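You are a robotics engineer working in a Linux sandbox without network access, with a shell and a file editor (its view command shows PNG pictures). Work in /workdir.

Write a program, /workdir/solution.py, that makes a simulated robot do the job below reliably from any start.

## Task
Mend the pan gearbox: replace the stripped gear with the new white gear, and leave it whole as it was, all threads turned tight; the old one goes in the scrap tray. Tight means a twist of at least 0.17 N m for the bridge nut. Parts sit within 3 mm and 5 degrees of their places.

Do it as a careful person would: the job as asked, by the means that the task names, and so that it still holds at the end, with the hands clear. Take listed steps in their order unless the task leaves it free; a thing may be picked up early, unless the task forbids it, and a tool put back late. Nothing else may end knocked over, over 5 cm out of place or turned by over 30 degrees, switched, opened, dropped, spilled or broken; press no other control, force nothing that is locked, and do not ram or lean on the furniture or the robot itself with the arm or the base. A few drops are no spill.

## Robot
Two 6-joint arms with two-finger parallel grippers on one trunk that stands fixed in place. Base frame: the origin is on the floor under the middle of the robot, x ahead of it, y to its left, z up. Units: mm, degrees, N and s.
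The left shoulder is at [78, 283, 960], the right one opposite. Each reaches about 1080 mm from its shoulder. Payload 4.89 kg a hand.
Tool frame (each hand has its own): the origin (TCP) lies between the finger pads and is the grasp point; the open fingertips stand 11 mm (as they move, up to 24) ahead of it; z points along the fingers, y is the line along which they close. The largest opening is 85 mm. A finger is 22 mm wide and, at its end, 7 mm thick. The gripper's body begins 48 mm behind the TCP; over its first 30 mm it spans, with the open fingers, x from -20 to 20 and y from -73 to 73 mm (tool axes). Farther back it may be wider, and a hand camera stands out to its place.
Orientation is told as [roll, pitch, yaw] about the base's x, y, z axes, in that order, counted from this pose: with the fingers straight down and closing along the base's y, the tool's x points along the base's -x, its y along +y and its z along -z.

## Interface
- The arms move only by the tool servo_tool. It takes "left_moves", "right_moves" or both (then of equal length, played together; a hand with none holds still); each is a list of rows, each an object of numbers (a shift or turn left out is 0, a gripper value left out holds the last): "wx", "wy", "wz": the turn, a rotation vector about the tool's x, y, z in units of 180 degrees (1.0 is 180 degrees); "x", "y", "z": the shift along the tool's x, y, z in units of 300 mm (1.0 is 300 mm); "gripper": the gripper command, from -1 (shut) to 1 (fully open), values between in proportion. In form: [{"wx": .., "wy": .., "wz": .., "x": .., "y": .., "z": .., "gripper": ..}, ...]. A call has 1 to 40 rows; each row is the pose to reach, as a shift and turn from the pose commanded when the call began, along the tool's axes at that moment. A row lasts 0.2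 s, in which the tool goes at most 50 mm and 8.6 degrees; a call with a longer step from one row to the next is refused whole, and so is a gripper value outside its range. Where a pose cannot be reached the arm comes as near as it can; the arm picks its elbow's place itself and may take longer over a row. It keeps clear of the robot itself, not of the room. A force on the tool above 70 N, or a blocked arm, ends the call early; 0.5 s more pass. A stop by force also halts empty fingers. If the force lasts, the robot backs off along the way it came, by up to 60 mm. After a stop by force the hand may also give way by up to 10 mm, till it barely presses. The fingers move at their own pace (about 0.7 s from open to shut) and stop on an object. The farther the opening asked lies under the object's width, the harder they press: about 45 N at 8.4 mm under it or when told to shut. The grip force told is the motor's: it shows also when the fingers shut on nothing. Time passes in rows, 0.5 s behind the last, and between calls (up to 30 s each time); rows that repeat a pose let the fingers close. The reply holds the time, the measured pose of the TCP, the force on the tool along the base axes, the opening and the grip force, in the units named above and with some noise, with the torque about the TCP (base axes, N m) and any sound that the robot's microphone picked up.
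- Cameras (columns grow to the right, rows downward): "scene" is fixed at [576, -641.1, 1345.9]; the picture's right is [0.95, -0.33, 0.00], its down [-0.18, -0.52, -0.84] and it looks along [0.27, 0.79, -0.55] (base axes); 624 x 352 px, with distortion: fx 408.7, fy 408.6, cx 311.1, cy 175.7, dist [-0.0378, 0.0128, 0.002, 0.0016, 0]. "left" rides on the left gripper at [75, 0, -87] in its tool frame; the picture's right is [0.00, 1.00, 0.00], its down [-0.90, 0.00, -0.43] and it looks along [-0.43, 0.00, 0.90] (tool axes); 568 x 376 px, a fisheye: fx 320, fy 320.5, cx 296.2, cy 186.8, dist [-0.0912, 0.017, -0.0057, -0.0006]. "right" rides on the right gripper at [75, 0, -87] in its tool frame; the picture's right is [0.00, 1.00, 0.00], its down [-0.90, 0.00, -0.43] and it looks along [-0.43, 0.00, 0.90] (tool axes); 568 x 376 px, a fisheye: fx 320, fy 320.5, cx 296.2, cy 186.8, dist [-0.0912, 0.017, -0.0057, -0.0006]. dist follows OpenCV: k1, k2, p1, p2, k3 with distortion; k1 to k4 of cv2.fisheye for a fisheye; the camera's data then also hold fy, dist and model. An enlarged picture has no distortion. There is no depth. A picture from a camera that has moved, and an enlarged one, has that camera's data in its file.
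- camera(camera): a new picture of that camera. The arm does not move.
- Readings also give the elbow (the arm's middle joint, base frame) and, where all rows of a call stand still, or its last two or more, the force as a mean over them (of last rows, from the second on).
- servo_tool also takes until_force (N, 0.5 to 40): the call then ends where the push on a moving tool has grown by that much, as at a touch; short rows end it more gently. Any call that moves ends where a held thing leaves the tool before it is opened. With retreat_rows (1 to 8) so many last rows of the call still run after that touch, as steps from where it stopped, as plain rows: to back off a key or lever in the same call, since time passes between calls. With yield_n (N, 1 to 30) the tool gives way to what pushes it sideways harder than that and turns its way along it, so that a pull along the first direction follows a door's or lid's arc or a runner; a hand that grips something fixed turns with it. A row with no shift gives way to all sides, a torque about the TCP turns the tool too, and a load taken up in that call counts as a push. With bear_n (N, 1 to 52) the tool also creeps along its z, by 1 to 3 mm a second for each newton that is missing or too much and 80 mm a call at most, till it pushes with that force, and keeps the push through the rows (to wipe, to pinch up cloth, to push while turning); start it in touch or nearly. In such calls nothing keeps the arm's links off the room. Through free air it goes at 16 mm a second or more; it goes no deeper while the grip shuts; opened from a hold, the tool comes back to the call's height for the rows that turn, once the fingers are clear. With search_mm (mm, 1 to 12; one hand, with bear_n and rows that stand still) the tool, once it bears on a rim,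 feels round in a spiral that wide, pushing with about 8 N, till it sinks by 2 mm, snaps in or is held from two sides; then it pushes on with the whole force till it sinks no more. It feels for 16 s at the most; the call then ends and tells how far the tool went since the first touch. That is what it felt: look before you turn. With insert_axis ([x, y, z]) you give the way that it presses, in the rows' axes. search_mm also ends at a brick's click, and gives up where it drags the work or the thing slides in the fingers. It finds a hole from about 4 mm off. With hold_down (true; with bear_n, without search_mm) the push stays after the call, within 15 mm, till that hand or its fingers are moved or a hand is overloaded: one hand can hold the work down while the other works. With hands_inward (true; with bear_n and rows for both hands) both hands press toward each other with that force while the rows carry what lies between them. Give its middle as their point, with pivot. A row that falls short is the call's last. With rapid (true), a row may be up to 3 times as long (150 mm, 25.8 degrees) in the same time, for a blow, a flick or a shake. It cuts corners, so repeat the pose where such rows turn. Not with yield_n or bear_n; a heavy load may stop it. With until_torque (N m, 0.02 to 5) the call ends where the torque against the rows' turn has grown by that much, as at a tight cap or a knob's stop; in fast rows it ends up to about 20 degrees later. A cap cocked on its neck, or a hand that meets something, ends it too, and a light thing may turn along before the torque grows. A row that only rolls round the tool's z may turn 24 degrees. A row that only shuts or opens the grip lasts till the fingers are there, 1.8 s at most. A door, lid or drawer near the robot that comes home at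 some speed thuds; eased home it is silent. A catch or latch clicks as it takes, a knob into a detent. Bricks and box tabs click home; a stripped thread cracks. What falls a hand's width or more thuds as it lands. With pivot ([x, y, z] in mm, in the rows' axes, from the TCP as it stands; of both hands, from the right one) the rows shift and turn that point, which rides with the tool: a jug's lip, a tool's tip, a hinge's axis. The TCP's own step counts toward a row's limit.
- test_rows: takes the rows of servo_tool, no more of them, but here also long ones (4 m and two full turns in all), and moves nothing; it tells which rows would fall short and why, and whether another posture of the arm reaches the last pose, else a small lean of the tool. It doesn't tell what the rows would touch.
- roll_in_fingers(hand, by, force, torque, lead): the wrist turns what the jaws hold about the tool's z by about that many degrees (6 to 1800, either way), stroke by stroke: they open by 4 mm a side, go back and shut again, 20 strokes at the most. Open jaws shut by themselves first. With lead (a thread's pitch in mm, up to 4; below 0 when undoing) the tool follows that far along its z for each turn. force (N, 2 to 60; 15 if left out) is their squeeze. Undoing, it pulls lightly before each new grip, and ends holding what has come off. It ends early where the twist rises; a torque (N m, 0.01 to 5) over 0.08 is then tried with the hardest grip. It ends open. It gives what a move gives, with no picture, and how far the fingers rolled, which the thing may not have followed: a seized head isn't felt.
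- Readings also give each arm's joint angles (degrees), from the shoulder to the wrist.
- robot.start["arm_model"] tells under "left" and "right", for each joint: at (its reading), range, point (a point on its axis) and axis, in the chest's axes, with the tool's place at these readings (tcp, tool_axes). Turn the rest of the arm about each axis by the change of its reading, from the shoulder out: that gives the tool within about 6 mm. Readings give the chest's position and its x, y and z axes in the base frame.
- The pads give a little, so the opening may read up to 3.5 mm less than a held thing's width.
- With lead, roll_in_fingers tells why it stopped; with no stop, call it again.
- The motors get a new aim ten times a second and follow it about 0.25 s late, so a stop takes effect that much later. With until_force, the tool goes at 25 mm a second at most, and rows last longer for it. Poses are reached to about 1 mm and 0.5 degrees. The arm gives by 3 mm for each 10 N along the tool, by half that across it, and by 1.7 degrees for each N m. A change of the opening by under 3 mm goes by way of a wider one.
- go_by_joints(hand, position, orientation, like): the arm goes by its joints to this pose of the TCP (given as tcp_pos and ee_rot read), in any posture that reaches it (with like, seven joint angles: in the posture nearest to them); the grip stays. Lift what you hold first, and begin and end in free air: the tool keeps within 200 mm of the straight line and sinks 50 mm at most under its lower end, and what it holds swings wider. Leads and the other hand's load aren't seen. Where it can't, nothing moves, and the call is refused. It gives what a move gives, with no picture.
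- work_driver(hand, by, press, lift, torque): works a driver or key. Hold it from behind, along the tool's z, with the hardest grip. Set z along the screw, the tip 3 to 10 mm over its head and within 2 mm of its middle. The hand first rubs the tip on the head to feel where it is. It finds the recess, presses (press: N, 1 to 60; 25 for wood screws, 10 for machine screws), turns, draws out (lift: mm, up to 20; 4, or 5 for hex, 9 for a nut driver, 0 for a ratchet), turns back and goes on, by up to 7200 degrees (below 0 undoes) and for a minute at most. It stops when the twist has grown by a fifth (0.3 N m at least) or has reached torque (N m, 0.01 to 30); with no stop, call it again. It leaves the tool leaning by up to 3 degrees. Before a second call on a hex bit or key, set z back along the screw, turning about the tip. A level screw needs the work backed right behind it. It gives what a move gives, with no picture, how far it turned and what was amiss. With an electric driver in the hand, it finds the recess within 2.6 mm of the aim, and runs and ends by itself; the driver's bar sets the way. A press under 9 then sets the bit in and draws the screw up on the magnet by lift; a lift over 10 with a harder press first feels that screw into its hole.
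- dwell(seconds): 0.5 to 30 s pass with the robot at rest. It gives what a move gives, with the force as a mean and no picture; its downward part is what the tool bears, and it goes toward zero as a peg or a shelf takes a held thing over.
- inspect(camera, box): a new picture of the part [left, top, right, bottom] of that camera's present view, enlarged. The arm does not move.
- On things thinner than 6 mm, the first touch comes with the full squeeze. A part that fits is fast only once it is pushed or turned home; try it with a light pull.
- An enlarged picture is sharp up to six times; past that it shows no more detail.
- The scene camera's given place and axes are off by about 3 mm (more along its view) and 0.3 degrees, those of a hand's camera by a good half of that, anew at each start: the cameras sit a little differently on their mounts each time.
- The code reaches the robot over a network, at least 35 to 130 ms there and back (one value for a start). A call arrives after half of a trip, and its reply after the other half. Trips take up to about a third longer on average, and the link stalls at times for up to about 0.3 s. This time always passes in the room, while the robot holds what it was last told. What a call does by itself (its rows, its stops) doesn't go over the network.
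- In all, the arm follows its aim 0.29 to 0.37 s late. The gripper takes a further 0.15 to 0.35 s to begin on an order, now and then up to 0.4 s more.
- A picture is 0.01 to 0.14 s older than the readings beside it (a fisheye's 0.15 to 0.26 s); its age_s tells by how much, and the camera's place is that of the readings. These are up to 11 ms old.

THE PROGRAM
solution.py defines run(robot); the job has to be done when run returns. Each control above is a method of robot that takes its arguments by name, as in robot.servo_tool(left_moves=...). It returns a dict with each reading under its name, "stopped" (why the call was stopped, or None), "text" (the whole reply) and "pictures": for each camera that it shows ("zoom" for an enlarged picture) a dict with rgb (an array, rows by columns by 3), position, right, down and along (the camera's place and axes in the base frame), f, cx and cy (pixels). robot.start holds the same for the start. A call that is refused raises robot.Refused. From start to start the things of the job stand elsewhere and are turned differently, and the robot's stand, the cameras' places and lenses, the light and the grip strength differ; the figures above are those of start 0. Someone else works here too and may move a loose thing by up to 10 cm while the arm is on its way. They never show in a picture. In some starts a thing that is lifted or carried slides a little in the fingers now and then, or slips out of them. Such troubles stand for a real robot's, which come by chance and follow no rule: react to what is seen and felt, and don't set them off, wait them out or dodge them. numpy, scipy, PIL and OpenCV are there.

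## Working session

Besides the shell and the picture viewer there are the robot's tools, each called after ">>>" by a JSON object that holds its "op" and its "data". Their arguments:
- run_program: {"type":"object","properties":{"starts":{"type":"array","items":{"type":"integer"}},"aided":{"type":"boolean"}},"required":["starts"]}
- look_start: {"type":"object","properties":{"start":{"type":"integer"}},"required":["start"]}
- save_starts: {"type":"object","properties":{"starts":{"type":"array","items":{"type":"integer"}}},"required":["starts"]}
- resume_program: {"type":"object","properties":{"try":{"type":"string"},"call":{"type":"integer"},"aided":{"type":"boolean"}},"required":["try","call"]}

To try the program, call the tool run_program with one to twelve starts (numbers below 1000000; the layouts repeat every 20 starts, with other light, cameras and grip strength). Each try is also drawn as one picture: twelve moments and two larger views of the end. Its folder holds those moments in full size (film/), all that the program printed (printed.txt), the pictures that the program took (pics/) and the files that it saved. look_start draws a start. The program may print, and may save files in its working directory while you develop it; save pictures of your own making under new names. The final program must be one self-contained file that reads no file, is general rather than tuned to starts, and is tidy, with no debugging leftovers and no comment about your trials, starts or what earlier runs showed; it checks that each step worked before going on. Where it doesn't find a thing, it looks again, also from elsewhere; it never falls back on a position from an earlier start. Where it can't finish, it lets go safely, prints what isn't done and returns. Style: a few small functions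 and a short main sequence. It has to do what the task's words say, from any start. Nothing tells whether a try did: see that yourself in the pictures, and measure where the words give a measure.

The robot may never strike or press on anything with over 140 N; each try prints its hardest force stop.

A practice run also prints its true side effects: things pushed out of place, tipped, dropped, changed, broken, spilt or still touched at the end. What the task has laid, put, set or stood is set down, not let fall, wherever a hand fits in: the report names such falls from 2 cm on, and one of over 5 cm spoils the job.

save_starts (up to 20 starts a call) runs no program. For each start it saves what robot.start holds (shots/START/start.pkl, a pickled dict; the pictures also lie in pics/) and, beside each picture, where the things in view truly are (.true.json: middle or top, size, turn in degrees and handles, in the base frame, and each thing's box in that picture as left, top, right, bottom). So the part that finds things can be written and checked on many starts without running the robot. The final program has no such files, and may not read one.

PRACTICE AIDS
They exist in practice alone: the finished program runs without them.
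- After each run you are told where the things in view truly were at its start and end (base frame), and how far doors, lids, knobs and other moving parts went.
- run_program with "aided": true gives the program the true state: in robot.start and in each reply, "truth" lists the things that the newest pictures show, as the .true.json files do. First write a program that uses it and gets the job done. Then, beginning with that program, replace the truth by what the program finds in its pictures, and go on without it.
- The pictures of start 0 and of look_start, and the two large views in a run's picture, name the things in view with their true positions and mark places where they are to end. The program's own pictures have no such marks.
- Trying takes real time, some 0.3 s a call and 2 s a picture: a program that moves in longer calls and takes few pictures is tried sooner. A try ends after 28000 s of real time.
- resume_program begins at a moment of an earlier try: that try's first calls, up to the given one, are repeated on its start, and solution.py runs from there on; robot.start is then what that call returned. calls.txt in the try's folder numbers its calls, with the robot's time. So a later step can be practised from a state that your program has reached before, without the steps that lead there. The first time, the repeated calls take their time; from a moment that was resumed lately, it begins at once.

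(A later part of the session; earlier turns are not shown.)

```bash
cd /workdir; ls runs/008_start11; tail -1 runs/008_start11/log.txt; f(){ sed -e 's/  */ /g' -e "s/stopped in row \([0-9]*\) (.* hand): the force on the tool changed.*/STOP \1/" -e "s/('gearbox frame'[^)]*)//" ; }; awk '/== pick white/{c++} c>=2' runs/008_start11/log.txt | grep -v -e miss -e lifted -e offset -e ^down | f | cut -c1-190 | head -120
```

```text
calls.txt
film
film.png
log.txt
pics
printed.txt
solution.py
done 1747.676872253418
== pick white gear [716. 132. 749. 139.] left 0 0 820
 truth [('white gear', [714.0, 131.0, 758.0], 139.0, 0)]
grip l 415.2 [717.3 128.6 770.3 -0.2 -0.2 -0.2] [ 1.3 -3.4 -0.1] F [0.4 1.1 0.4] T [-0.01 -0.01 0.02] 49.3 34.4 []
 truth []
 truth [('white gear', [824.0, -38.0, 856.0], 64.0, 1)]
insert l 426.4 [825.6 -41.5 863.7 0.1 -0.4 -74.4] [ 1.2 -2.7 0. ] F [ 0.1 -0.9 0.6] T [0. 0.02 0. ] 49.3 35.5 ["STOP 6
 d [ 1.2 -2.7 36.4 0.1 -0.4 -0.1]
search l 433.5 [824.6 -40. 827.1 0.1 -0.3 -74.4] [0. 0. 0.] F [ 0.1 -0.1 1.1] T [ 0. 0.02 -0.01] 49.3 34.5 ['the left tool went since the first touch: [-1.0, 1.5, -36.6]', 'stopped in row 3 
 d [ 0.2 -1.2 -0.2 0.1 -0.3 -0.1]
 truth [, ('white gear', [824.0, -37.0, 815.0], 64.0, 0)]
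== pick spacer collar [692. -20. 749. 0.] left 0 0 895
 truth [('spacer collar', [691.0, -19.0, 756.0], 0.0, 0)]
grip l 452.6 [691.7 -19.4 774.7 -0.3 0.3 0.2] [-0.3 0.6 -0.3] F [ 0.2 -0.3 0.6] T [-0.04 -0.01 0. ] 12.3 35.2 []
 truth []
 truth [('spacer collar', [823.0, -36.0, 855.0], -75.0, 1)]
insert l 465.7 [823.8 -36.7 849.6 -0.2 -0.2 -74.1] [-0.2 0.6 0. ] F [0.3 0. 0.2] T [-0.01 0.02 0.01] 12.3 34.8 ["STOP 14
 d [-0.2 0.6 0.2 -0.2 -0.2 0.2]
 truth [, ('spacer collar', [824.0, -37.0, 831.0], -75.0, 0)]
== pick black gear [ 764. -288. 749. 0.] right 0 0 951
 truth [('black gear', [764.0, -287.0, 758.0], 0.0, 0)]
grip r 487.5 [ 763.2 -291.1 770.6 0. 0. 0. ] [-0.8 -3.1 0.2] F [-1. 0.3 1.3] T [0. 0. 0.03] 48.0 34.8 []
 truth []
 truth [('black gear', [831.0, -75.0, 856.0], -74.0, 0)]
insert r 498.6 [831.6 -72.4 864.3 0. 0.1 -74.2] [-1.3 -3.3 0. ] F [-0.3 -0.1 0.7] T [ 0. 0.02 -0.02] 48.0 34.5 ["STOP 5
 d [-1.3 -3.3 27.7 0. 0.1 0.1]
search r 505.3 [832.5 -68.9 836.6 0.3 0.1 -74.2] [0. 0. 0.] F [0.4 0.6 1.9] T [ 0. -0.03 -0.02] 48.0 34.9 ['the right tool went since the first touch: [0.7, 3.4, -27.6]', 'stopped in row 3 (
 d [-0.4 0.2 0. 0.3 0.1 0.1]
 truth [, ('black gear', [833.0, -70.0, 824.0], -74.0, 0)]
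== pick output gear [ 712. -236. 749. 0.] right 0 0 1025
 truth [('output gear', [711.0, -236.0, 763.0], 0.0, 0)]
grip r 525.2 [ 711.3 -235.6 770.9 0.1 -0.1 0. ] [-0.7 0.4 0.5] F [ 0.2 1.3 -0.2] T [ 0. -0.05 0.01] 47.9 34.6 []
 truth []
 truth [('output gear', [842.0, -101.0, 861.0], -74.0, 0)]
insert r 536.2 [ 842.2 -101.6 845.4 -0.1 -0.1 -74.2] [ 0.1 -0. 0. ] F [-0.4 0. 1.4] T [-0.02 0.02 -0.01] 47.9 34.6 ["STOP 14
 d [ 0.1 -0. -0.5 -0.1 -0.1 0.1]
 truth [, ('output gear', [842.0, -102.0, 838.0], -74.0, 0)]
== pick gearbox bridge [ 752. -188. 749. -45.] right -45.0 0 1078
 truth [('gearbox bridge', [751.0, -187.0, 751.0], -45.0, 0)]
grip r 548.6 [ 752.1 -188.6 772.7 0.1 -0.2 -45.2] [ 0.1 -0.6 0. ] F [0.3 0.6 0.5] T [ 0.03 0.06 -0.02] 30.0 34.7 []
 truth []
 truth [('gearbox bridge', [833.0, -71.0, 860.0], -74.0, 0)]
insert r 559.3 [834.3 -72.9 862.6 0.1 -0.1 -74.2] [ 0.3 -0. -0. ] F [-0.4 0.7 -0.2] T [-0.08 -0.01 0.02] 30.0 34.8 ["STOP 12
 d [ 0.3 -0. -0.1 0.1 -0.1 0.1]
 truth [, ('gearbox bridge', [834.0, -71.0, 842.0], -74.0, 0)]
== pick bridge nut [720. 72. 749. -74.28] right 0 0 1124
 truth [('bridge nut', [719.0, 72.0, 756.0], 128.0, 0), ('bridge nut', [909.0, -251.0, 756.0], -163.0, 0)]
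grip r 574.0 [719.8 72.1 773.6 0.1 0.1 -0.2] [-0.2 0.1 -0.7] F [-0.8 -0.3 0. ] T [-0.02 0. -0.02] 24.4 34.5 []
 truth []
 truth [('bridge nut', [812.0, 9.0, 861.0], -62.0, 1), ('bridge nut', [909.0, -251.0, 756.0], -163.0, 0)]
insert r 587.4 [810.9 9.9 874.4 0.1 -0.3 169.9] [-0.1 0.5 0. ] F [-1. -0.5 0.1] T [ 0.02 0.01 -0.04] 24.4 35.0 ["STOP 5
 d [-0.1 0.5 5.8 0.1 -0.3 -0.1]
preload r 588.4 [810.8 9.8 874.4 0. -0.2 169.9] [-0.2 0.4 1.2] F [1.7 2.7 1.4] T [-0.02 -0.01 -0.01] 24.4 34.5 []
stroke 849.8 r 592.3 [ 811. 9.8 873.4 -0.1 -0.1 -140.1] [-0. 0.4 1.1] F [0.5 0.9 2.9] T [-0.01 0.04 0. ] 24.4 35.0 []
tug r 593.5 [ 811. 9.8 873.4 -0.1 -0.2 -139.9] [-0. 0.4 -1.9] F [-0.5 0.3 -5.3] T [-0.06 -0.02 -0.01] 24.4 34.2 []
 truth [('bridge nut', [811.0, 10.0, 856.0], -8.0, 0), ('bridge nut', [909.0, -251.0, 756.0], -163.0, 0)]
stroke 848.9 r 602.0 [ 811.2 10. 872.6 0.1 0.2 -140.2] [ 0.2 0.6 -0.1] F [1.5 3.5 0.4] T [-0.04 -0.04 0.01] 24.8 34.7 []
stroke 848.1 r 610.5 [ 811.1 9.6 871.4 0. -0.2 -140.2] [ 0.1 0.2 -0.4] F [-4.1 1.3 -0.5] T [-0.02 0. 0.01] 24.8 34.7 []
stroke 847.2 r 619.0 [ 811.2 9.8 870.6 -0.1 0.2 -140. ] [ 0.2 0.4 -0.3] F [0.8 0.7 0.1] T [ 0.03 -0.01 -0.03] 24.4 33.6 []
stroke 846.4 r 627.4 [ 811.1 9.6 870. -0.2 -0.1 -140.2] [ 0.1 0.2 -0.1] F [-6. -1.5 2.4] T [-0.05 -0.04 0. ] 25.0 34.2 []
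 truth [('bridge nut', [811.0, 10.0, 853.0], -168.0, 0), ('bridge nut', [909.0, -251.0, 756.0], -163.0, 0)]
regrip r 633.6 [811.1 9.7 870.3 0.1 -0.2 170. ] [0.1 0.3 0.2] F [0.1 2.2 0.8] T [-0.01 -0.03 0.01] 24.9 12.1 []
slow r 641.7 [ 810.8 9.8 869.6 0. -0.1 -140.2] [-0.2 0.4 0.4] F [0.7 3.6 0.1] T [-0.02 -0.04 0.01] 24.5 11.7 []
regrip r 647.4 [810.3 9.6 868.7 -0.1 -0.1 170. ] [-0.7 0.2 -0.5] F [ 1. 2.3 -0.6] T [-0.01 0. 0.01] 24.6 9.5 []
slow r 655.4 [ 810.8 9.5 868.1 0.1 -0.2 -139.8] [-0.2 0.1 -0.3] F [0.9 1.2 0.1] T [0.01 0.01 0.01] 24.0 9.6 []
regrip r 661.1 [811.3 9.6 868. 0.1 -0.2 170.3] [ 0.3 0.2 -0.4] F [-0.3 -0.2 0.9] T [ 0.03 -0.03 0.05] 24.8 11.7 []
slow r 662.5 [810.8 9.7 867.9 0.1 -0.1 151.5] [-0.2 0.3 -0.4] F [ 0.3 0.9 -0.1] T [-0.06 -0.03 0. ] 24.1 10.4 ['stopped in row 4 (right hand): the torque grew by the amount asked; the comman
 truth [, ('bridge nut', [811.0, 10.0, 851.0], -72.0, 0), ('bridge nut', [909.0, -251.0, 756.0], -163.0, 0)]
tighten r 663.8 [811. 9.7 867.9 0.1 -0.2 149.7] [-0. 0.3 -0.4] F [ 0.1 -0.4 1.2] T [-0.06 0.02 0.19] 24.5 10.5 []
tighten r 665.0 [811. 9.7 867.9 0. -0.2 147.8] [-0. 0.3 -0.4] F [ 0.2 0. -0.3] T [ 0. -0.02 0.09] 24.5 10.3 []
tighten r 666.3 [811. 9.7 867.9 0. -0.2 145.9] [-0. 0.3 -0.4] F [-0.4 -0.3 0.3] T [0.02 0.02 0.07] 24.5 10.7 []
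tighten r 667.5 [811. 9.7 867.9 0. -0.2 143.9] [-0. 0.3 -0.4] F [-0.7 -0.3 0.2] T [-0.07 0.05 0.07] 24.9 11.3 []
tighten r 668.8 [811.1 9.7 867.9 0. -0.2 141.8] [ 0.1 0.3 -0.4] F [ 0.6 -0.3 0.2] T [-0.04 -0.02 0.06] 24.9 11.6 []
tighten r 670.0 [811. 9.7 867.9 0. -0.2 139.8] [-0. 0.3 -0.4] F [-0.3 -0.4 -0.2] T [-0.02 0.01 0.1 ] 24.9 11.7 []
 truth [, ('bridge nut', [811.0, 10.0, 851.0], -73.0, 0), ('bridge nut', [909.0, -251.0, 756.0], -163.0, 0)]
== pick bridge nut [ 908. -252. 749. -74.28] right 0 0 1416
 truth [('bridge nut', [811.0, 10.0, 851.0], -73.0, 0), ('bridge nut', [909.0, -251.0, 756.0], -163.0, 0)]
grip r 691.3 [ 908.1 -251.6 774.6 0. 0.4 0.3] [0.1 0.4 0.2] F [1.4 0.1 0.8] T [0. 0.02 0.04] 23.9 34.4 []
 truth []
 truth [('bridge nut', [811.0, 10.0, 851.0], -73.0, 0), ('bridge nut', [857.0, -154.0, 863.0], 5.0, 1)]
insert r 704.9 [ 857.1 -154.2 875.4 -0.1 0. 170.3] [0.3 0. 0. ] F [0.6 0.1 0.6] T [ 0.06 -0.01 -0.04] 23.9 34.6 ["STOP 5
 d [ 0.3 0. 5.8 -0.1 0. 0.3]
preload r 705.9 [ 857.1 -154.2 875.4 -0.1 0. 170.3] [0.3 0. 1.2] F [ 0.3 -0.2 2.3] T [ 0.05 -0.01 0. ] 23.9 34.9 []
stroke 849.8 r 709.8 [ 857. -154.1 874.4 0.1 0.1 -150.1] [0.2 0.1 1.1] F [ 1.8 -1.7 4.2] T [0.03 0.05 0.02] 23.9 35.1 []
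tug r 711.0 [ 857. -154.1 874.4 0. 0.1 -149.9] [ 0.2 0.1 -1.9] F [ 0.3 0. -2.8] T [-0.01 0.01 -0.02] 23.9 35.2 []
 truth [('bridge nut', [811.0, 10.0, 851.0], -73.0, 0), ('bridge nut', [857.0, -154.0, 856.0], 45.0, 0)]
stroke 848.9 r 719.7 [ 856.5 -154.3 873. -0.1 -0.1 -150. ] [-0.3 -0.1 -0.6] F [0.6 0.1 0.2] T [-0.02 -0.01 0.03] 24.4 34.8 []
stroke 848.0 r 728.4 [ 857.1 -153.9 871.8 -0.1 0.1 -149.9] [ 0.3 0.3 -0.9] F [ 0.2 -0.7 -0.2] T [-0.01 -0.02 -0.02] 24.4 35.0 []
stroke 847.1 r 736.8 [ 857. -153.8 871.2 0. 0. -150.1] [ 0.2 0.4 -0.6] F [ 3.2 -1.2 -0.2] T [-0.01 -0.03 0.03] 23.8 33.7 []
stroke 846.2 r 745.5 [ 856.7 -154. 870.4 0.1 0. -149.8] [-0.1 0.2 -0.5] F [0.6 0.3 1.8] T [ 0. 0. -0.04] 25.2 34.5 []
 truth [('bridge nut', [811.0, 10.0, 851.0], -73.0, 0), ('bridge nut', [857.0, -154.0, 853.0], -155.0, 0)]
regrip r 751.1 [ 856.7 -154.2 869.1 0.1 0. 170.2] [-0.1 0. -1.8] F [ 0. 0.5 -0.3] T [-0.05 0.01 0.04] 24.8 9.8 []
slow r 759.5 [ 856.9 -153.9 868.3 0.1 -0.3 -150.2] [ 0.1 0.3 -1.8] F [-2.2 -2.1 0.3] T [-0.05 0. 0.02] 24.8 9.9 []
regrip r 765.2 [ 857. -154.1 868.8 -0.1 -0.1 170. ] [ 0.2 0.1 -1.3] F [-0.9 -1.3 0.4] T [-0.04 0.05 0.02] 23.8 8.7 []
slow r 772.3 [ 857. -153.9 868.3 0. 0.2 -83.3] [ 0.2 0.3 -1.1] F [ 0.2 -0.2 0.4] T [-0.01 -0.01 -0.06] 23.8 9.4 ['stopped in row 32 (right hand): the torque grew by the amount asked; the com
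 truth [, ('bridge nut', [811.0, 10.0, 851.0], -73.0, 0), ('bridge nut', [857.0, -154.0, 851.0], -7.0, 0)]
tighten r 773.7 [ 856.9 -153.8 868.3 0. 0.2 -84.8] [ 0.1 0.4 -1.1] F [0.2 0.3 1. ] T [ 0. -0.01 0.07] 24.5 9.7 []
tighten r 774.9 [ 856.9 -153.8 868.3 0. 0.2 -86.8] [ 0.1 0.4 -1.1] F [-0.3 -0.5 0. ] T [0. 0.01 0.08] 24.5 9.5 []
tighten r 776.2 [ 857. -153.8 868.3 0. 0.2 -88.9] [ 0.2 0.4 -1.1] F [ 0.7 0.2 -0.8] T [-0.01 0.02 0.09] 24.5 9.1 []
tighten r 777.4 [ 857. -153.7 868.3 0. 0.2 -90.9] [ 0.2 0.5 -1.1] F [ 0. 0.6 -0.3] T [-0.02 0.03 0.06] 24.8 10.4 []
tighten r 778.7 [ 857. -153.7 868.2 0. 0.2 -92.8] [ 0.2 0.5 -1.2] F [-0.6 0.1 -0.3] T [-0.03 0.01 0.1 ] 24.8 10.5 []
tighten r 779.9 [ 857. -153.6 868.2 -0.1 0.2 -94.8] [ 0.2 0.6 -1.2] F [-0.9 -0.1 -0.3] T [-0.01 0.05 0.09] 24.8 10.8 []
 truth [, ('bridge nut', [811.0, 10.0, 851.0], -73.0, 0), ('bridge nut', [857.0, -154.0, 851.0], -8.0, 0)]
== pick turntable hub [716. -60. 749. -74.28] right 0 0 1685
 truth [('turntable hub', [716.0, -60.0, 757.0], -75.0, 0)]
grip r 799.4 [714.9 -60.6 775.2 0.1 -0.2 -0.3] [-1.1 -0.6 0.6] F [ 0.6 -0.1 0.8] T [-0.01 0.03 -0.01] 34.0 35.4 []
 truth []
 truth [('turntable hub', [842.0, -102.0, 865.0], -75.0, 3)]
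insert r 810.2 [ 841.3 -101.2 871.1 0.5 -0.1 -0.2] [0.1 1.1 0. ] F [ 1.1 2.6 -0.3] T [ 0.15 -0.08 -0.01] 34.0 34.7 ['heard: snap', "STOP 9
 d [ 0.1 1.1 -0.1 0.5 -0.1 -0.2]
press r 812.3 [ 841.1 -101.5 871. 0.7 -0.4 -0.2] [-0.1 0.8 9.9] F [-0.1 2.8 17. ] T [ 0.18 0.03 -0.02] 34.0 35.4 []
 d [-0.1 0.8 -0.2 0.7 -0.4 -0.2]
tug r 813.5 [ 841.6 -101.5 870.9 0.6 -0.1 -0.2] [0.4 0.8 8.6] F [-3.9 1.3 15.5] T [0.15 0.09 0.02] 34.0 34.5 []
 truth [, ('turntable hub', [842.0, -102.0, 853.0], -75.0, 0)]
done 1747.676872253418
```

```bash
cd /workdir && ls -la . dev runs && cat dev/aided2.py
```

```text
.:
total 48
drwxr-xr-x  7 agent agent  4096 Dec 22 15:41 .
drwxr-xr-x 22 root  root   4096 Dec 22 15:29 ..
drwxr-xr-x  2 agent agent  4096 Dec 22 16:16 dev
drwxr-xr-x  2 agent agent  4096 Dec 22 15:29 pics
drwxr-xr-x 26 agent agent  4096 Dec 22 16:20 runs
drwxr-xr-x 22 agent agent  4096 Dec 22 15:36 shots
-rw-r--r--  1 agent agent 19315 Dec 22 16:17 solution.py
drwxr-xr-x  3 agent agent  4096 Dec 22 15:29 start0

dev:
total 64
drwxr-xr-x 2 agent agent  4096 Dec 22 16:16 .
drwxr-xr-x 7 agent agent  4096 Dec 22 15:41 ..
-rw-r--r-- 1 agent agent 17675 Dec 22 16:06 aided1.py
-rw-r--r-- 1 agent agent 19255 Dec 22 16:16 aided2.py
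-rw-r--r-- 1 agent agent  1781 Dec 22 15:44 lib0.py
-rw-r--r-- 1 agent agent  2231 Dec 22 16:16 mock.py
-rw-r--r-- 1 agent agent   520 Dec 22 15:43 mont.py
-rw-r--r-- 1 agent agent  1464 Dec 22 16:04 vis0.py

runs:
total 104
drwxr-xr-x 26 agent agent 4096 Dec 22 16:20 .
drwxr-xr-x  7 agent agent 4096 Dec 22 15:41 ..
drwxr-xr-x  4 agent agent 4096 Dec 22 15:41 002_start3
drwxr-xr-x  4 agent agent 4096 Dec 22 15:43 003_start3
drwxr-xr-x  4 agent agent 4096 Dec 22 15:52 004_start17
drwxr-xr-x  4 agent agent 4096 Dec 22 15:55 005_start17
drwxr-xr-x  4 agent agent 4096 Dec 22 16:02 006_start0
drwxr-xr-x  4 agent agent 4096 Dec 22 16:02 006_start11
drwxr-xr-x  4 agent agent 4096 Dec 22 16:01 006_start12
drwxr-xr-x  4 agent agent 4096 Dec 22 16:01 006_start13
drwxr-xr-x  4 agent agent 4096 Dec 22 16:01 006_start14
drwxr-xr-x  4 agent agent 4096 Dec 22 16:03 006_start2
drwxr-xr-x  4 agent agent 4096 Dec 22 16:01 006_start4
drwxr-xr-x  4 agent agent 4096 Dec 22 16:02 006_start6
drwxr-xr-x  4 agent agent 4096 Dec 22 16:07 007_start15
drwxr-xr-x  4 agent agent 4096 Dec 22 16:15 007_start17
drwxr-xr-x  4 agent agent 4096 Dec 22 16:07 007_start18
drwxr-xr-x  4 agent agent 4096 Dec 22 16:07 007_start6
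drwxr-xr-x  4 agent agent 4096 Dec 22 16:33 008_start0
drwxr-xr-x  4 agent agent 4096 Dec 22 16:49 008_start11
drwxr-xr-x  4 agent agent 4096 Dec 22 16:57 008_start12
drwxr-xr-x  4 agent agent 4096 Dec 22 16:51 008_start14
drwxr-xr-x  4 agent agent 4096 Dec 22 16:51 008_start26
drwxr-xr-x  4 agent agent 4096 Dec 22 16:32 008_start31
drwxr-xr-x  4 agent agent 4096 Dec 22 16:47 008_start34
drwxr-xr-x  4 agent agent 4096 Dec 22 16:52 008_start6
from dataclasses import dataclass
import numpy as np, time, cv2
from scipy import ndimage as ni
from scipy.spatial.transform import Rotation

BOARD = 749.0
TRAVEL = 872.0
UP = np.array([0.0, 0.0, 1.0])

@dataclass(eq=False)
class Part:
    name: str
    width: float
    height: float
    tip: float
    along: float
    seat: float
    entry: float
    turn: float
    pose: np.ndarray = None

def heading(yaw):
    return np.array([np.cos(np.radians(yaw)), np.sin(np.radians(yaw)), 0.0])
def axes(angles):
    return Rotation.from_euler("xyz", angles, degrees=True).as_matrix() @ np.diag([-1.0, 1.0, -1.0])
def project(pic,P):
    d=np.asarray(P,float)-pic['position']
    x,y,z=(d@pic[k] for k in ('right','down','along'))
    r=np.hypot(x,y)+1e-9; t=np.arctan2(r,z); k=pic['dist']
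    s=t*(1+k[0]*t**2+k[1]*t**4+k[2]*t**6+k[3]*t**8)/r
    return np.stack([pic['cx']+pic['f']*x*s,pic['cy']+pic['fy']*y*s],-1)

def tool_pose(part, foot, yaw, lean):
    angles = np.array([0.0, -lean, yaw])
    ahead = 57 * np.sqrt(1 - (part.width / 114 - 0.078) ** 2) - 33
    edge = foot[:3] + UP * (part.tip + 5 * np.sin(np.radians(lean)))
    return np.r_[edge - axes(angles) @ [min(6, 0.4 * lean), 0, ahead], angles]

class Arm:
    def __init__(self, robot, side):
        self.robot, self.side, self.reply = robot, side, robot.start
        self.sign = 1 if side == "left" else -1
        pic = robot.start['pictures'][side]; R = axes(self.pose[3:])
        self.lens = pic
        self.aim, self.doubt = self.pose, np.zeros(6)
        self.mount = R.T @ np.c_[pic['right'], pic['down'], pic['along'], pic['position'] - self.pose[:3]]
    def read(self, key):
        return np.array(self.reply[f"{self.side}_{key}"])
    @property
    def pose(self):
        return np.r_[self.read("tcp_pos"), self.read("ee_rot")]
    def show(s, tag):
        print(f'{tag:12s}', s.side[0], s.reply['time'], s.pose, (s.pose - s.aim)[:3].round(1), 'F', s.read('wrist_force'), 'T', s.read('torque'), s.read('opening'), s.read('finger_force'),
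              [l[:150] for l in s.reply['text'].split('\n') if not l.startswith(('left', 'right', 'chest', 'time'))])
    def spare(self, pose):
        R = axes(pose[3:])
        wrist = pose[:3] - 242 * R[:, 2] - [60, 420 * self.sign, 960]
        way = np.degrees(np.arctan2(wrist[1], wrist[0]) + self.sign * np.arcsin(134 / np.hypot(*wrist[:2])))
        link = np.cross(R[:, 2], heading(way + 90))
        wrist = wrist - 100 * link / np.linalg.norm(link)
        if abs(pose[5] - way) > 162 or abs(pose[5]) > 172:
            return -1.0
        return 817 - np.hypot(wrist @ heading(way), wrist[2])
    def play(self, steps, origin=None, **options):
        if origin is not None:
            steps = [(p - origin + self.aim, o) for p, o in steps]
        R, rows = axes(self.aim[3:]), []
        for pose, opening in steps:
            turn = Rotation.from_matrix(R.T @ axes(pose[3:])).as_rotvec() / np.pi
            row = dict(zip(("x", "y", "z", "wx", "wy", "wz"), np.r_[R.T @ (pose - self.aim)[:3] / 300, turn].round(7).tolist()))
            rows.append(row if opening is None else dict(row, gripper=max(opening, 0) / 42.5 - 1))
        self.reply = self.robot.servo_tool(**{f"{self.side}_moves": rows}, **options)
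        if 'bear_n' in options:
            self.aim, self.doubt = self.pose, np.ones(6)
        elif self.reply["stopped"]:
            line = np.array([self.aim] + [pose for pose, _ in steps])
            line = np.concatenate(np.linspace(line[:-1], line[1:], 100))
            self.doubt[np.ptp(line, axis=0) > 0.5] = 1
            self.aim = line[np.linalg.norm(line - self.pose, axis=1).argmin()]
        else:
            self.aim = steps[-1][0].copy()
        return not self.reply["stopped"]
    def move(self, goal, opening=None, step=45.0, rest=0, **options):
        way = goal - self.aim
        n = int(max(np.linalg.norm(way[:3]) / step, np.linalg.norm(way[3:]) / 8.3)) + 1
        if n + rest > 40:
            return self.move(goal - way / 2, opening, step, **options) and self.move(goal, opening, step, rest, **options)
        return self.play([(self.aim + way * min(i / n, 1), opening) for i in range(1, n + rest + 1)], **options)
    def settle(self, goal, within=0.6):
        for _ in range(4):
            self.aim += (self.pose - self.aim) * self.doubt / (1 + self.doubt)
            self.doubt /= 1 + self.doubt
            miss = goal - self.pose
            print('      miss', miss.round(1))
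            if np.hypot(*miss[:2]) < within and abs(miss[2]) < 1 and abs(miss[3:]).max() < 0.3:
                break
            self.move(goal, rest=1)
    def grip(self, opening):
        self.play([(self.aim, opening)])
    def look(self, point, half):
        M = axes(self.pose[3:]) @ self.mount
        cam = dict(self.lens, right=M[:, 0], down=M[:, 1], along=M[:, 2], position=self.pose[:3] + M[:, 3])
        q = project(cam, point[:3]); h = np.clip(320 * half / np.linalg.norm(point[:3] - cam['position']), 45, 187)
        q = np.clip(q, h, np.array([568, 376]) - h)
        return self.robot.inspect(camera=self.side, box=np.r_[q - h, q + h].round().astype(int).tolist())

def raised(pose, by):
    return pose + np.eye(len(pose))[2] * by

class Job:
    def __init__(self, robot):
        self.robot = robot
        self.arms = [Arm(robot, s) for s in ('left', 'right')]
        self.busy = set(self.arms)
        P = self.parts = dict(
            hub=Part('turntable hub', 34, 16, 3, 31, 845, 853, 45),
            nut0=Part('bridge nut', 25, 14, 2, -85, 844, 851, 15),
            nut1=Part('bridge nut', 25, 14, 2, 85, 844, 851, 15),
            bridge=Part('gearbox bridge', 30, 5, 0.7, 0, 839, 853, 360),
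            output=Part('output gear', 48.5, 29, 1, 31, 824, 842, 60),
            black=Part('black gear', 48.5, 18, 1, -2.6, 815, 843, 60),
            collar=Part('spacer collar', 12.5, 15, 2, -36.2, 823.7, 843, 15),
            old=Part('stripped gear', 48.5, 18, 1, -36.2, 806, 843, 60),
            white=Part('white gear', 48.5, 18, 1, -36.2, 806, 843, 60))
        self.arm = None
    def truth(self, reply, names):
        T = [t for t in reply['truth'] if t['name'] in names]
        print('      truth', [(t['name'], t.get('centre'), t['yaw'], t.get('tilt')) for t in T])
        return T
    def seat(self, part):
        return np.r_[(self.frame[:3] + part.along * heading(self.frame[3]))[:2], part.seat, self.frame[3]]
    def use(self, arm):
        for other in self.busy - {arm}:
            other.move(np.array([480, 285 * other.sign, 1000, 0, 0, 0.0]))
        self.busy = {arm} - {None}
    def survey(self):
        T = self.robot.start.get('truth', []); free = False
        G = np.stack(np.meshgrid(np.arange(580, 1141, 2.), np.arange(-560, 561, 2.), BOARD, indexing='ij'), -1)[:, :, 0]
        for a in self.arms:
            a.move(np.array([700, 200 * a.sign, 1100, 0, -10, 0.]), rest=2)
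            r = self.robot.camera(camera=a.side); T = T + r['truth']; pic = r['pictures'][a.side]
            im = cv2.remap(pic['rgb'], project(pic, G).astype(np.float32), None, cv2.INTER_LINEAR)
            L = np.log(cv2.GaussianBlur(im.astype(np.float32), (0, 0), 1.0) + 10)
            g = np.hypot(*np.gradient(L, axis=(0, 1))).max(-1)
            lab, n = ni.label(ni.binary_opening(g < 0.02, iterations=2))
            free = free | (lab == 1 + np.argmax(ni.sum(im[..., 2].astype(float) ** 3, lab, range(1, n + 1))))
        self.free, self.G = free, G
        D = {t['name']: t for t in T}
        nuts = np.unique([t['centre'] for t in T if t['name'] == 'bridge nut'], axis=0)
        nuts = nuts[np.argsort(-nuts[:, 1])]
        pts = [(-85, nuts[0]), (85, nuts[1]), (0, D['gearbox frame']['centre']), (31, D['turntable hub']['centre']), (-2.6, D['black gear']['centre']), (-36.2, D['stripped gear']['centre'])]
        u = np.array([p[0] for p in pts]); Q = np.array([p[1] for p in pts])
        d, c = np.polyfit(u, Q, 1)
        self.frame = np.r_[c[:2], BOARD, np.degrees(np.arctan2(d[1], d[0]))]
        print('frame', self.frame)
        for p in self.parts.values(): p.pose = self.seat(p)
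        w = D['white gear']; self.parts['white'].pose = np.r_[w['centre'][:2], w['centre'][2] - 9, w['yaw']]
        self.tray = np.r_[D['scrap']['top'], D['scrap']['yaw']]
        self.rest = None
        self.rest = self.free_spot(self.parts['bridge'], self.seat_grip(self.parts['bridge'])[:1])
    def free_spot(self, part, arms, lean=0):
        G = self.G
        def off(pose, half):
            d = (G - pose[:3]) * [1, 1, 0]; h = heading(pose[3])
            return np.linalg.norm(d - np.clip(d @ h, -half, half)[..., None] * h, axis=-1)
        room = np.minimum(ni.distance_transform_edt(self.free) * 2 + 4, off(self.frame, 85) - 50)
        for o in self.parts.values():
            pose = self.rest if o.turn == 360 and o.pose[2] > 780 else o.pose
            if o is not part and pose[2] < 780:
                room = np.minimum(room, off(pose, 85 * (o.turn == 360)) - o.width / 2)
        ok = (room > part.width / 2 + 22) & (off(self.frame, 85) > 110)
        ok[1::2] = ok[:, 1::2] = False
        S = G[ok]
        for lean in (0, 15, 30):
          for s in S[np.argsort(np.linalg.norm(S - part.pose[:3], axis=1))]:
            if all(a.spare(tool_pose(part, np.r_[s[:2], TRAVEL], 0, lean * (a is not arms[0]))) > 10 for a in arms):
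                for yaw in (90, 0, 45, -45) if part.turn == 360 else ():
                    i, j = ((s + np.arange(-90, 91, 15)[:, None] * heading(yaw) - G[0, 0])[:, :2] / 2).T
                    if ni.map_coordinates(room, [i, j], order=0).min() > 25:
                        return np.r_[s, yaw]
                if part.turn != 360:
                    return np.r_[s, 0.0]
    def best_grip(self, part, pose, yaws, arms=None, leans=(0, 15, 30)):
        for lean in leans:
            for yaw in yaws:
                yaw = (yaw + 180) % 360 - 180
                for arm in sorted(arms or self.arms, key=lambda a: a not in self.busy):
                    if arm.spare(tool_pose(part, np.r_[pose[:2], TRAVEL], yaw, lean)) > 4:
                        return arm, yaw, lean
    def seat_grip(self, part):
        f = self.frame[3]
        if part.name == 'gearbox bridge': yaws = [f, f + 180]
        elif part.width > 40 or part.width < 15: yaws = [f + k + d for d in (0, 15, -15, 30, -30) for k in (0, 180)]
        else: yaws = [0, 30, -30]
        return self.best_grip(part, self.seat(part), yaws)
    def hover(self, arm, part, pose, yaw, lean, opening=None):
        self.use(arm)
        arm.move(tool_pose(part, np.r_[pose[:2], TRAVEL], yaw, lean), opening, rest=1)
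    def pick(self, part, arm, yaw, lean):
        print('== pick', part.name, part.pose, arm.side, yaw, lean, round(time.time() - T0))
        self.hover(arm, part, part.pose, yaw, lean, part.width + 14)
        goal = tool_pose(part, part.pose, yaw, lean)
        above = raised(goal, min(part.height + 10, TRAVEL - part.pose[2]))
        arm.move(above, step=30, rest=2)
        self.truth(arm.look(raised(part.pose, part.height / 2), 120 if part.turn == 360 else 45), [part.name])
        arm.settle(above)
        arm.move(goal, step=4, rest=1, until_force=6); arm.show('down')
        arm.settle(goal, 0.7)
        arm.grip(part.width - 12); arm.show('grip')
        self.offset = axes(goal[3:]).T @ (arm.pose - goal)[:3] * [1, 0, 1]
        print('      offset', self.offset.round(2))
    def lift(self, part, arm, yaw, lean):
        if part.pose[2] > 790:
            arm.move(raised(arm.aim, part.entry + 3 - part.pose[2]), step=4, until_force=25); arm.show('drawn')
        self.hover(arm, part, part.pose, yaw, lean); arm.show('lifted')
    def held(self, part, pose, yaw, lean):
        goal = tool_pose(part, pose, yaw, lean)
        return goal + np.r_[axes(goal[3:]) @ self.offset, 0, 0, 0]
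    def set_down(self, part, pose, arm, yaw, lean):
        self.hover(arm, part, pose, yaw, lean)
        goal = self.held(part, pose, yaw, lean)
        arm.move(raised(goal, 8), step=30, rest=1)
        arm.move(raised(goal, -4), step=2, until_force=3); arm.show('set'); print('      dz', (arm.pose - goal).round(1))
        self.release(part, pose, arm, yaw, lean)
    def release(self, part, pose, arm, yaw, lean):
        arm.grip(part.width + 12)
        part.pose = pose
        self.hover(arm, part, pose, yaw, lean)
    def insert(self, part, arm, yaw, lean, error=(0, 0)):
        seat = self.seat(part)
        self.hover(arm, part, seat, yaw, lean)
        self.truth(self.robot.camera(camera=arm.side), ['gearbox frame'])
        goal = self.held(part, seat, yaw, lean); goal[:2] += error
        above = raised(goal, part.entry + 4 - part.seat)
        arm.move(above, rest=1); arm.settle(above)
        self.truth(arm.look(np.r_[seat[:2], part.entry + 4 + part.height / 2], 100 if part.turn == 360 else 38), [part.name])
        arm.move(raised(goal, -4), step=2, until_force=4); arm.show('insert'); print('      d', (arm.pose - goal).round(1))
        if part.name == 'bridge nut':
            return
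        if arm.pose[2] - goal[2] > 1.2:
            arm.play([(arm.aim, None)] * 3, bear_n=10, search_mm=3); arm.show('search'); print('      d', (arm.pose - goal).round(1))
        if part.name == 'turntable hub':
            arm.move(raised(arm.aim, -10), step=1.5, until_force=20); arm.show('press'); print('      d', (arm.pose - goal).round(1))
            arm.move(raised(arm.aim, 1.2), rest=2); arm.show('tug')
    def sweep(self, part, arm, lean):
        foot = raised(self.seat(part), 12)
        ok = [y for y in range(-170, 171, 5) if arm.spare(tool_pose(part, foot, y, lean)) > 4]
        return min(ok), max(ok)
    def stroke(self, part, arm, lean, z, a, b, regrip, pull, was):
        at = lambda yaw, dz: tool_pose(part, np.r_[self.seat(part)[:2], z + dz], yaw, lean)
        n = int(abs(b - a) / (8.3 if lean else 23.5)) + 1
        wide, shut = part.width + 9, part.width - 12
        steps = []
        if regrip:
            steps += [(at(b, 0), None), (at(b, 0), wide)] + [(at(y, 0), None) for y in np.linspace(b, a, n + 1)[1:]] + [(at(a, 0), shut)]
        steps += [(at(y, (y - a) / 360), None) for y in np.linspace(a, b, n + 1)[1:]]
        steps += [(at(b, (b - a) / 360 + pull), None)] * 2
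        ok = arm.play(steps, origin=at(b if regrip else a, was))
        arm.show(f'stroke {z:.1f}')
        return z + (b - a) / 360
    def unscrew(self, part):
        arm, _, lean = self.seat_grip(part)
        a, b = self.sweep(part, arm, lean)
        self.pick(part, arm, a, lean)
        z = part.seat
        for i in range(int(9 * 360 / (b - a))):
            z = self.stroke(part, arm, lean, z, a, b, i > 0, 0, 0)
            if z > part.seat + 5.7:
                back = arm.aim.copy()
                free = arm.move(raised(arm.aim, 6), step=1, until_force=4); arm.show('pull')
                if free: break
                arm.move(back)
        self.lift(part, arm, b, lean) if not lean else arm.move(raised(arm.aim, 5))
        if lean: self.hover(arm, part, part.pose, (a + b) / 2, lean)
        return arm, lean
    def take_off(self, part):
        if part.name == 'bridge nut':
            arm, lean = self.unscrew(part); yaw = 0
        else:
            arm, yaw, lean = self.seat_grip(part)
            self.pick(part, arm, yaw, lean); self.lift(part, arm, yaw, lean)
        self.truth(self.robot.camera(camera=arm.side), ['gearbox frame', part.name])
        spot = self.free_spot(part, [arm] + self.arms if part is self.parts['old'] else [arm]) if part.turn != 360 else self.rest.copy()
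        if part.turn == 360:
            spot[3], yaw = part.pose[3] + spot[3] - yaw, spot[3]
        else: spot[3] = part.pose[3] - yaw; yaw = 0
        print('spot', spot)
        self.set_down(part, spot, arm, yaw, lean)
    def carry(self, part, goal, arms=None):
        for lean in (0, 15, 30):
            for arm in self.arms:
                g = self.best_grip(part, part.pose, [0, 30, -30], [arm], [lean]); h = self.best_grip(part, goal, [0, 30, -30], [arm], [lean])
                if g and h:
                    self.pick(part, *g); self.lift(part, *g); goal[3] = part.pose[3] + h[1] - g[1]
                    return self.set_down(part, goal, *h)
    def put_on(self, part):
        arm, yaw, lean = self.seat_grip(part)
        yaws = [part.pose[3] + yaw - self.frame[3]] if part.turn == 360 else [0, 30, -30]
        if part.turn == 360 and not self.best_grip(part, part.pose, yaws, [arm], [lean]):
            yaw = yaw % 360 - 180; yaws = [yaws[0] + 180]
        if not self.best_grip(part, part.pose, yaws, [arm], [lean]):
            self.carry(part, self.free_spot(part, [arm] + self.arms))
        g = self.best_grip(part, part.pose, yaws, [arm], [lean])
        self.pick(part, *g); self.lift(part, *g)
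        if part.name == 'bridge nut':
            b, a = self.sweep(part, arm, lean)
            self.insert(part, arm, a - (10 if lean else 0), lean)
            a0 = a - (10 if lean else 0)
            z = arm.pose[2] - self.held(part, self.seat(part), a, lean)[2] + part.seat
            arm.move(raised(arm.aim, -1.2), rest=1); arm.show('preload')
            z = self.stroke(part, arm, lean, z, a0, b, False, 0, 0)
            arm.move(raised(arm.aim, 3), rest=2); arm.show('tug')
            self.truth(self.robot.camera(camera=arm.side), [part.name])
            was = 1.8
            while z - (a - b) / 360 > part.seat + 0.9:
                z = self.stroke(part, arm, lean, z, a, b, True, 0, was); was = 0
            self.truth(self.robot.camera(camera=arm.side), [part.name])
            at = lambda yaw, dz=0: tool_pose(part, np.r_[self.seat(part)[:2], z + dz], yaw, lean)
            for i in range(12):
                arm.grip(34); n = int((a - b) / (8.3 if lean else 23.5)) + 1
                arm.play([(at(y), None) for y in np.linspace(b, a, n + 1)[1:]] + [(at(a), 21)], origin=at(b)); arm.show('regrip')
                ok = arm.play([(at(y, (y - a) / 360), None) for y in np.linspace(a, b, int((a - b) / 8.4) + 2)[1:]], origin=at(a), until_torque=0.12); arm.show('slow')
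                z += (arm.pose[5] - a) / 360
                if not ok: break
            self.truth(self.robot.camera(camera=arm.side), [part.name, 'gearbox frame'])
            for i in range(6):
                y = arm.pose[5]
                arm.play([(at(y - 2), None)] * 3, origin=at(y)); arm.show('tighten')
                if abs(arm.read('torque')[2]) > 0.25: break
            yaw = arm.pose[5]
        else:
            self.insert(part, arm, yaw, lean)
        self.release(part, self.seat(part), arm, yaw, lean)
        self.truth(arm.look(raised(part.pose, part.height / 2), 120 if part.turn == 360 else 45), [part.name, 'gearbox frame'])

def run(robot):
    global T0; T0 = time.time()
    np.set_printoptions(suppress=True, precision=2, linewidth=200)
    job = Job(robot); P = job.parts
    job.survey()
    for k in ('hub', 'nut1', 'nut0', 'bridge', 'output', 'black', 'collar', 'old'):
        job.take_off(P[k])
    job.carry(P['old'], job.tray.copy())
    for k in ('white', 'collar', 'black', 'output', 'bridge', 'nut0', 'nut1', 'hub'):
        job.put_on(P[k])
    job.use(None)
    print('done', time.time() - T0)
```

```bash
cd /workdir && cat dev/vis0.py dev/mock.py dev/mont.py; ls runs/008_start6; wc runs/008_start*/log.txt
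```

```text
import numpy as np, cv2, json, glob
def load(f):
    d=json.load(open(f[:-4]+'.json')); d={k:(np.array(v) if isinstance(v,list) else v) for k,v in d.items()}
    d['rgb']=cv2.imread(f)[...,::-1].copy(); return d
def project(pic,P):
    d=np.asarray(P,float)-pic['position']
    x,y,z=(d@pic[k] for k in ('right','down','along'))
    m=pic.get('model')
    if m=='fisheye':
        r=np.hypot(x,y)+1e-9; t=np.arctan2(r,z); k=pic['dist']
        s=t*(1+k[0]*t**2+k[1]*t**4+k[2]*t**6+k[3]*t**8)/r; x,y=x*s,y*s
    else:
        x,y=x/z,y/z
        if m=='radial':
            k1,k2,p1,p2,k3=pic['dist']; r=x*x+y*y; s=1+k1*r+k2*r*r+k3*r**3
            x,y=x*s+2*p1*x*y+p2*(r+2*x*x),y*s+p1*(r+2*y*y)+2*p2*x*y
    return np.stack([pic['cx']+pic['f']*x,pic['cy']+pic.get('fy',pic['f'])*y],-1)
def plan(pic,c,half,res,yaw=0):
    hx,hy=np.broadcast_to(half,2)
    X,Y=np.meshgrid(np.arange(-hx,hx+1e-6,res),np.arange(-hy,hy+1e-6,res),indexing='ij')
    a=np.radians(yaw); X,Y=X*np.cos(a)-Y*np.sin(a),X*np.sin(a)+Y*np.cos(a)
    P=np.stack([X+c[0],Y+c[1],0*X+c[2]],-1)
    q=project(pic,P).astype(np.float32)
    return cv2.remap(pic['rgb'],q[...,0],q[...,1],cv2.INTER_LINEAR),P
def truths(s):
    T={}
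    for c in ['left','right','scene']:
        for t in json.load(open(f'/workdir/shots/{s%20}/pics/000_{c}.true.json'))['things']:
            T[t['name']]=t
    return T
def save(f,im): cv2.imwrite(f,np.clip(im,0,255).astype(np.uint8)[...,::-1] if im.ndim==3 else im)
import sys,pickle,json,glob,numpy as np,runpy
sys.path.insert(0,'/workdir/dev')
from vis0 import load
from scipy.spatial.transform import Rotation as Rot
D=np.diag([-1.,1,-1])
class Mock:
    class Refused(Exception): pass
    def __init__(s,n):
        s.n=n; s.start=pickle.load(open(f'shots/{n}/start.pkl','rb'))
        s.T=[t for c in('left','right','scene') for t in json.load(open(f'shots/{n}/pics/000_{c}.true.json'))['things']]
        s.start['truth']=s.T; s.r=dict(s.start); s.calls=0
    def camera(s,camera):
        return dict(truth=s.T,pictures={camera:load(sorted(glob.glob(f'runs/006_start{s.n}/pics/*_{camera}.png'))[1])})
    def inspect(s,camera,box):
        assert 0<=box[0]<box[2]<=568 and 0<=box[1]<box[3]<=376,box
        return dict(truth=s.T)
    def servo_tool(s,**k):
        s.r=dict(s.r); s.calls+=1
        for side in('left','right'):
            rows=k.get(side+'_moves')
            if rows:
                assert len(rows)<=40,len(rows)
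                R=Rot.from_euler('xyz',s.r[side+'_ee_rot'],degrees=True).as_matrix()@D
                d0,w0=np.zeros(3),Rot.identity()
                for r in rows:
                    d=np.array([r[c] for c in 'xyz'])*300; w=Rot.from_rotvec([r['w'+c]*np.pi for c in 'xyz'])
                    v=(w0.inv()*w).as_rotvec(degrees=True)
                    assert np.linalg.norm(d-d0)<=50 and np.linalg.norm(v)<=(24 if np.hypot(*v[:2])<.01 else 8.6),(d-d0,v)
                    assert abs(r.get('gripper',0))<=1
                    d0,w0=d,w
                s.r[side+'_tcp_pos']=list(s.r[side+'_tcp_pos']+R@d); s.r[side+'_ee_rot']=list(Rot.from_matrix(R@w.as_matrix()@D).as_euler('xyz',degrees=True))
                s.r['time']+=0.8+0.2*len(rows)
        return s.r
if __name__=='__main__':
    import io,contextlib
    for n in [0,2,4,6,11,12,13,14]:
        m=Mock(n); o=io.StringIO()
        try:
            with contextlib.redirect_stdout(o): runpy.run_path(sys.argv[1])['run'](m)
        except Exception: 
            import traceback; traceback.print_exc(-2)
        print(n,m.calls,round(m.r['time']),' '.join(l.split()[2][:3]+':'+l.split(']')[1].split()[0][0]+l.split(']')[1].split()[2] for l in o.getvalue().split('\n') if l.startswith('==')))
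import sys
from PIL import Image,ImageDraw
out,cols=sys.argv[1],int(sys.argv[2]); fs=sys.argv[3:]
import os
ims=[Image.open(f).convert("RGB").rotate(int(os.environ.get("ROT",0))) for f in fs]
w=max(i.width for i in ims);h=max(i.height for i in ims)
W=Image.new('RGB',(w*cols,h*((len(ims)+cols-1)//cols)))
for i,im in enumerate(ims):
    ImageDraw.Draw(im).text((2,2),fs[i][-40:],fill=(255,0,255)); W.paste(im,(w*(i%cols),h*(i//cols)))
if W.width>1800: W=W.resize((1800,W.height*1800//W.width),Image.LANCZOS)
W.save(out)
calls.txt
film
film.png
log.txt
pics
printed.txt
solution.py
   156   2532  13862 runs/008_start0/log.txt
   419   6542  36334 runs/008_start11/log.txt
   430   7191  39267 runs/008_start12/log.txt
   439   7315  40051 runs/008_start14/log.txt
   456   7246  39751 runs/008_start26/log.txt
   154   2468  13560 runs/008_start31/log.txt
   365   6043  33469 runs/008_start34/log.txt
   459   7505  41097 runs/008_start6/log.txt
  2878  46842 257391 total
```

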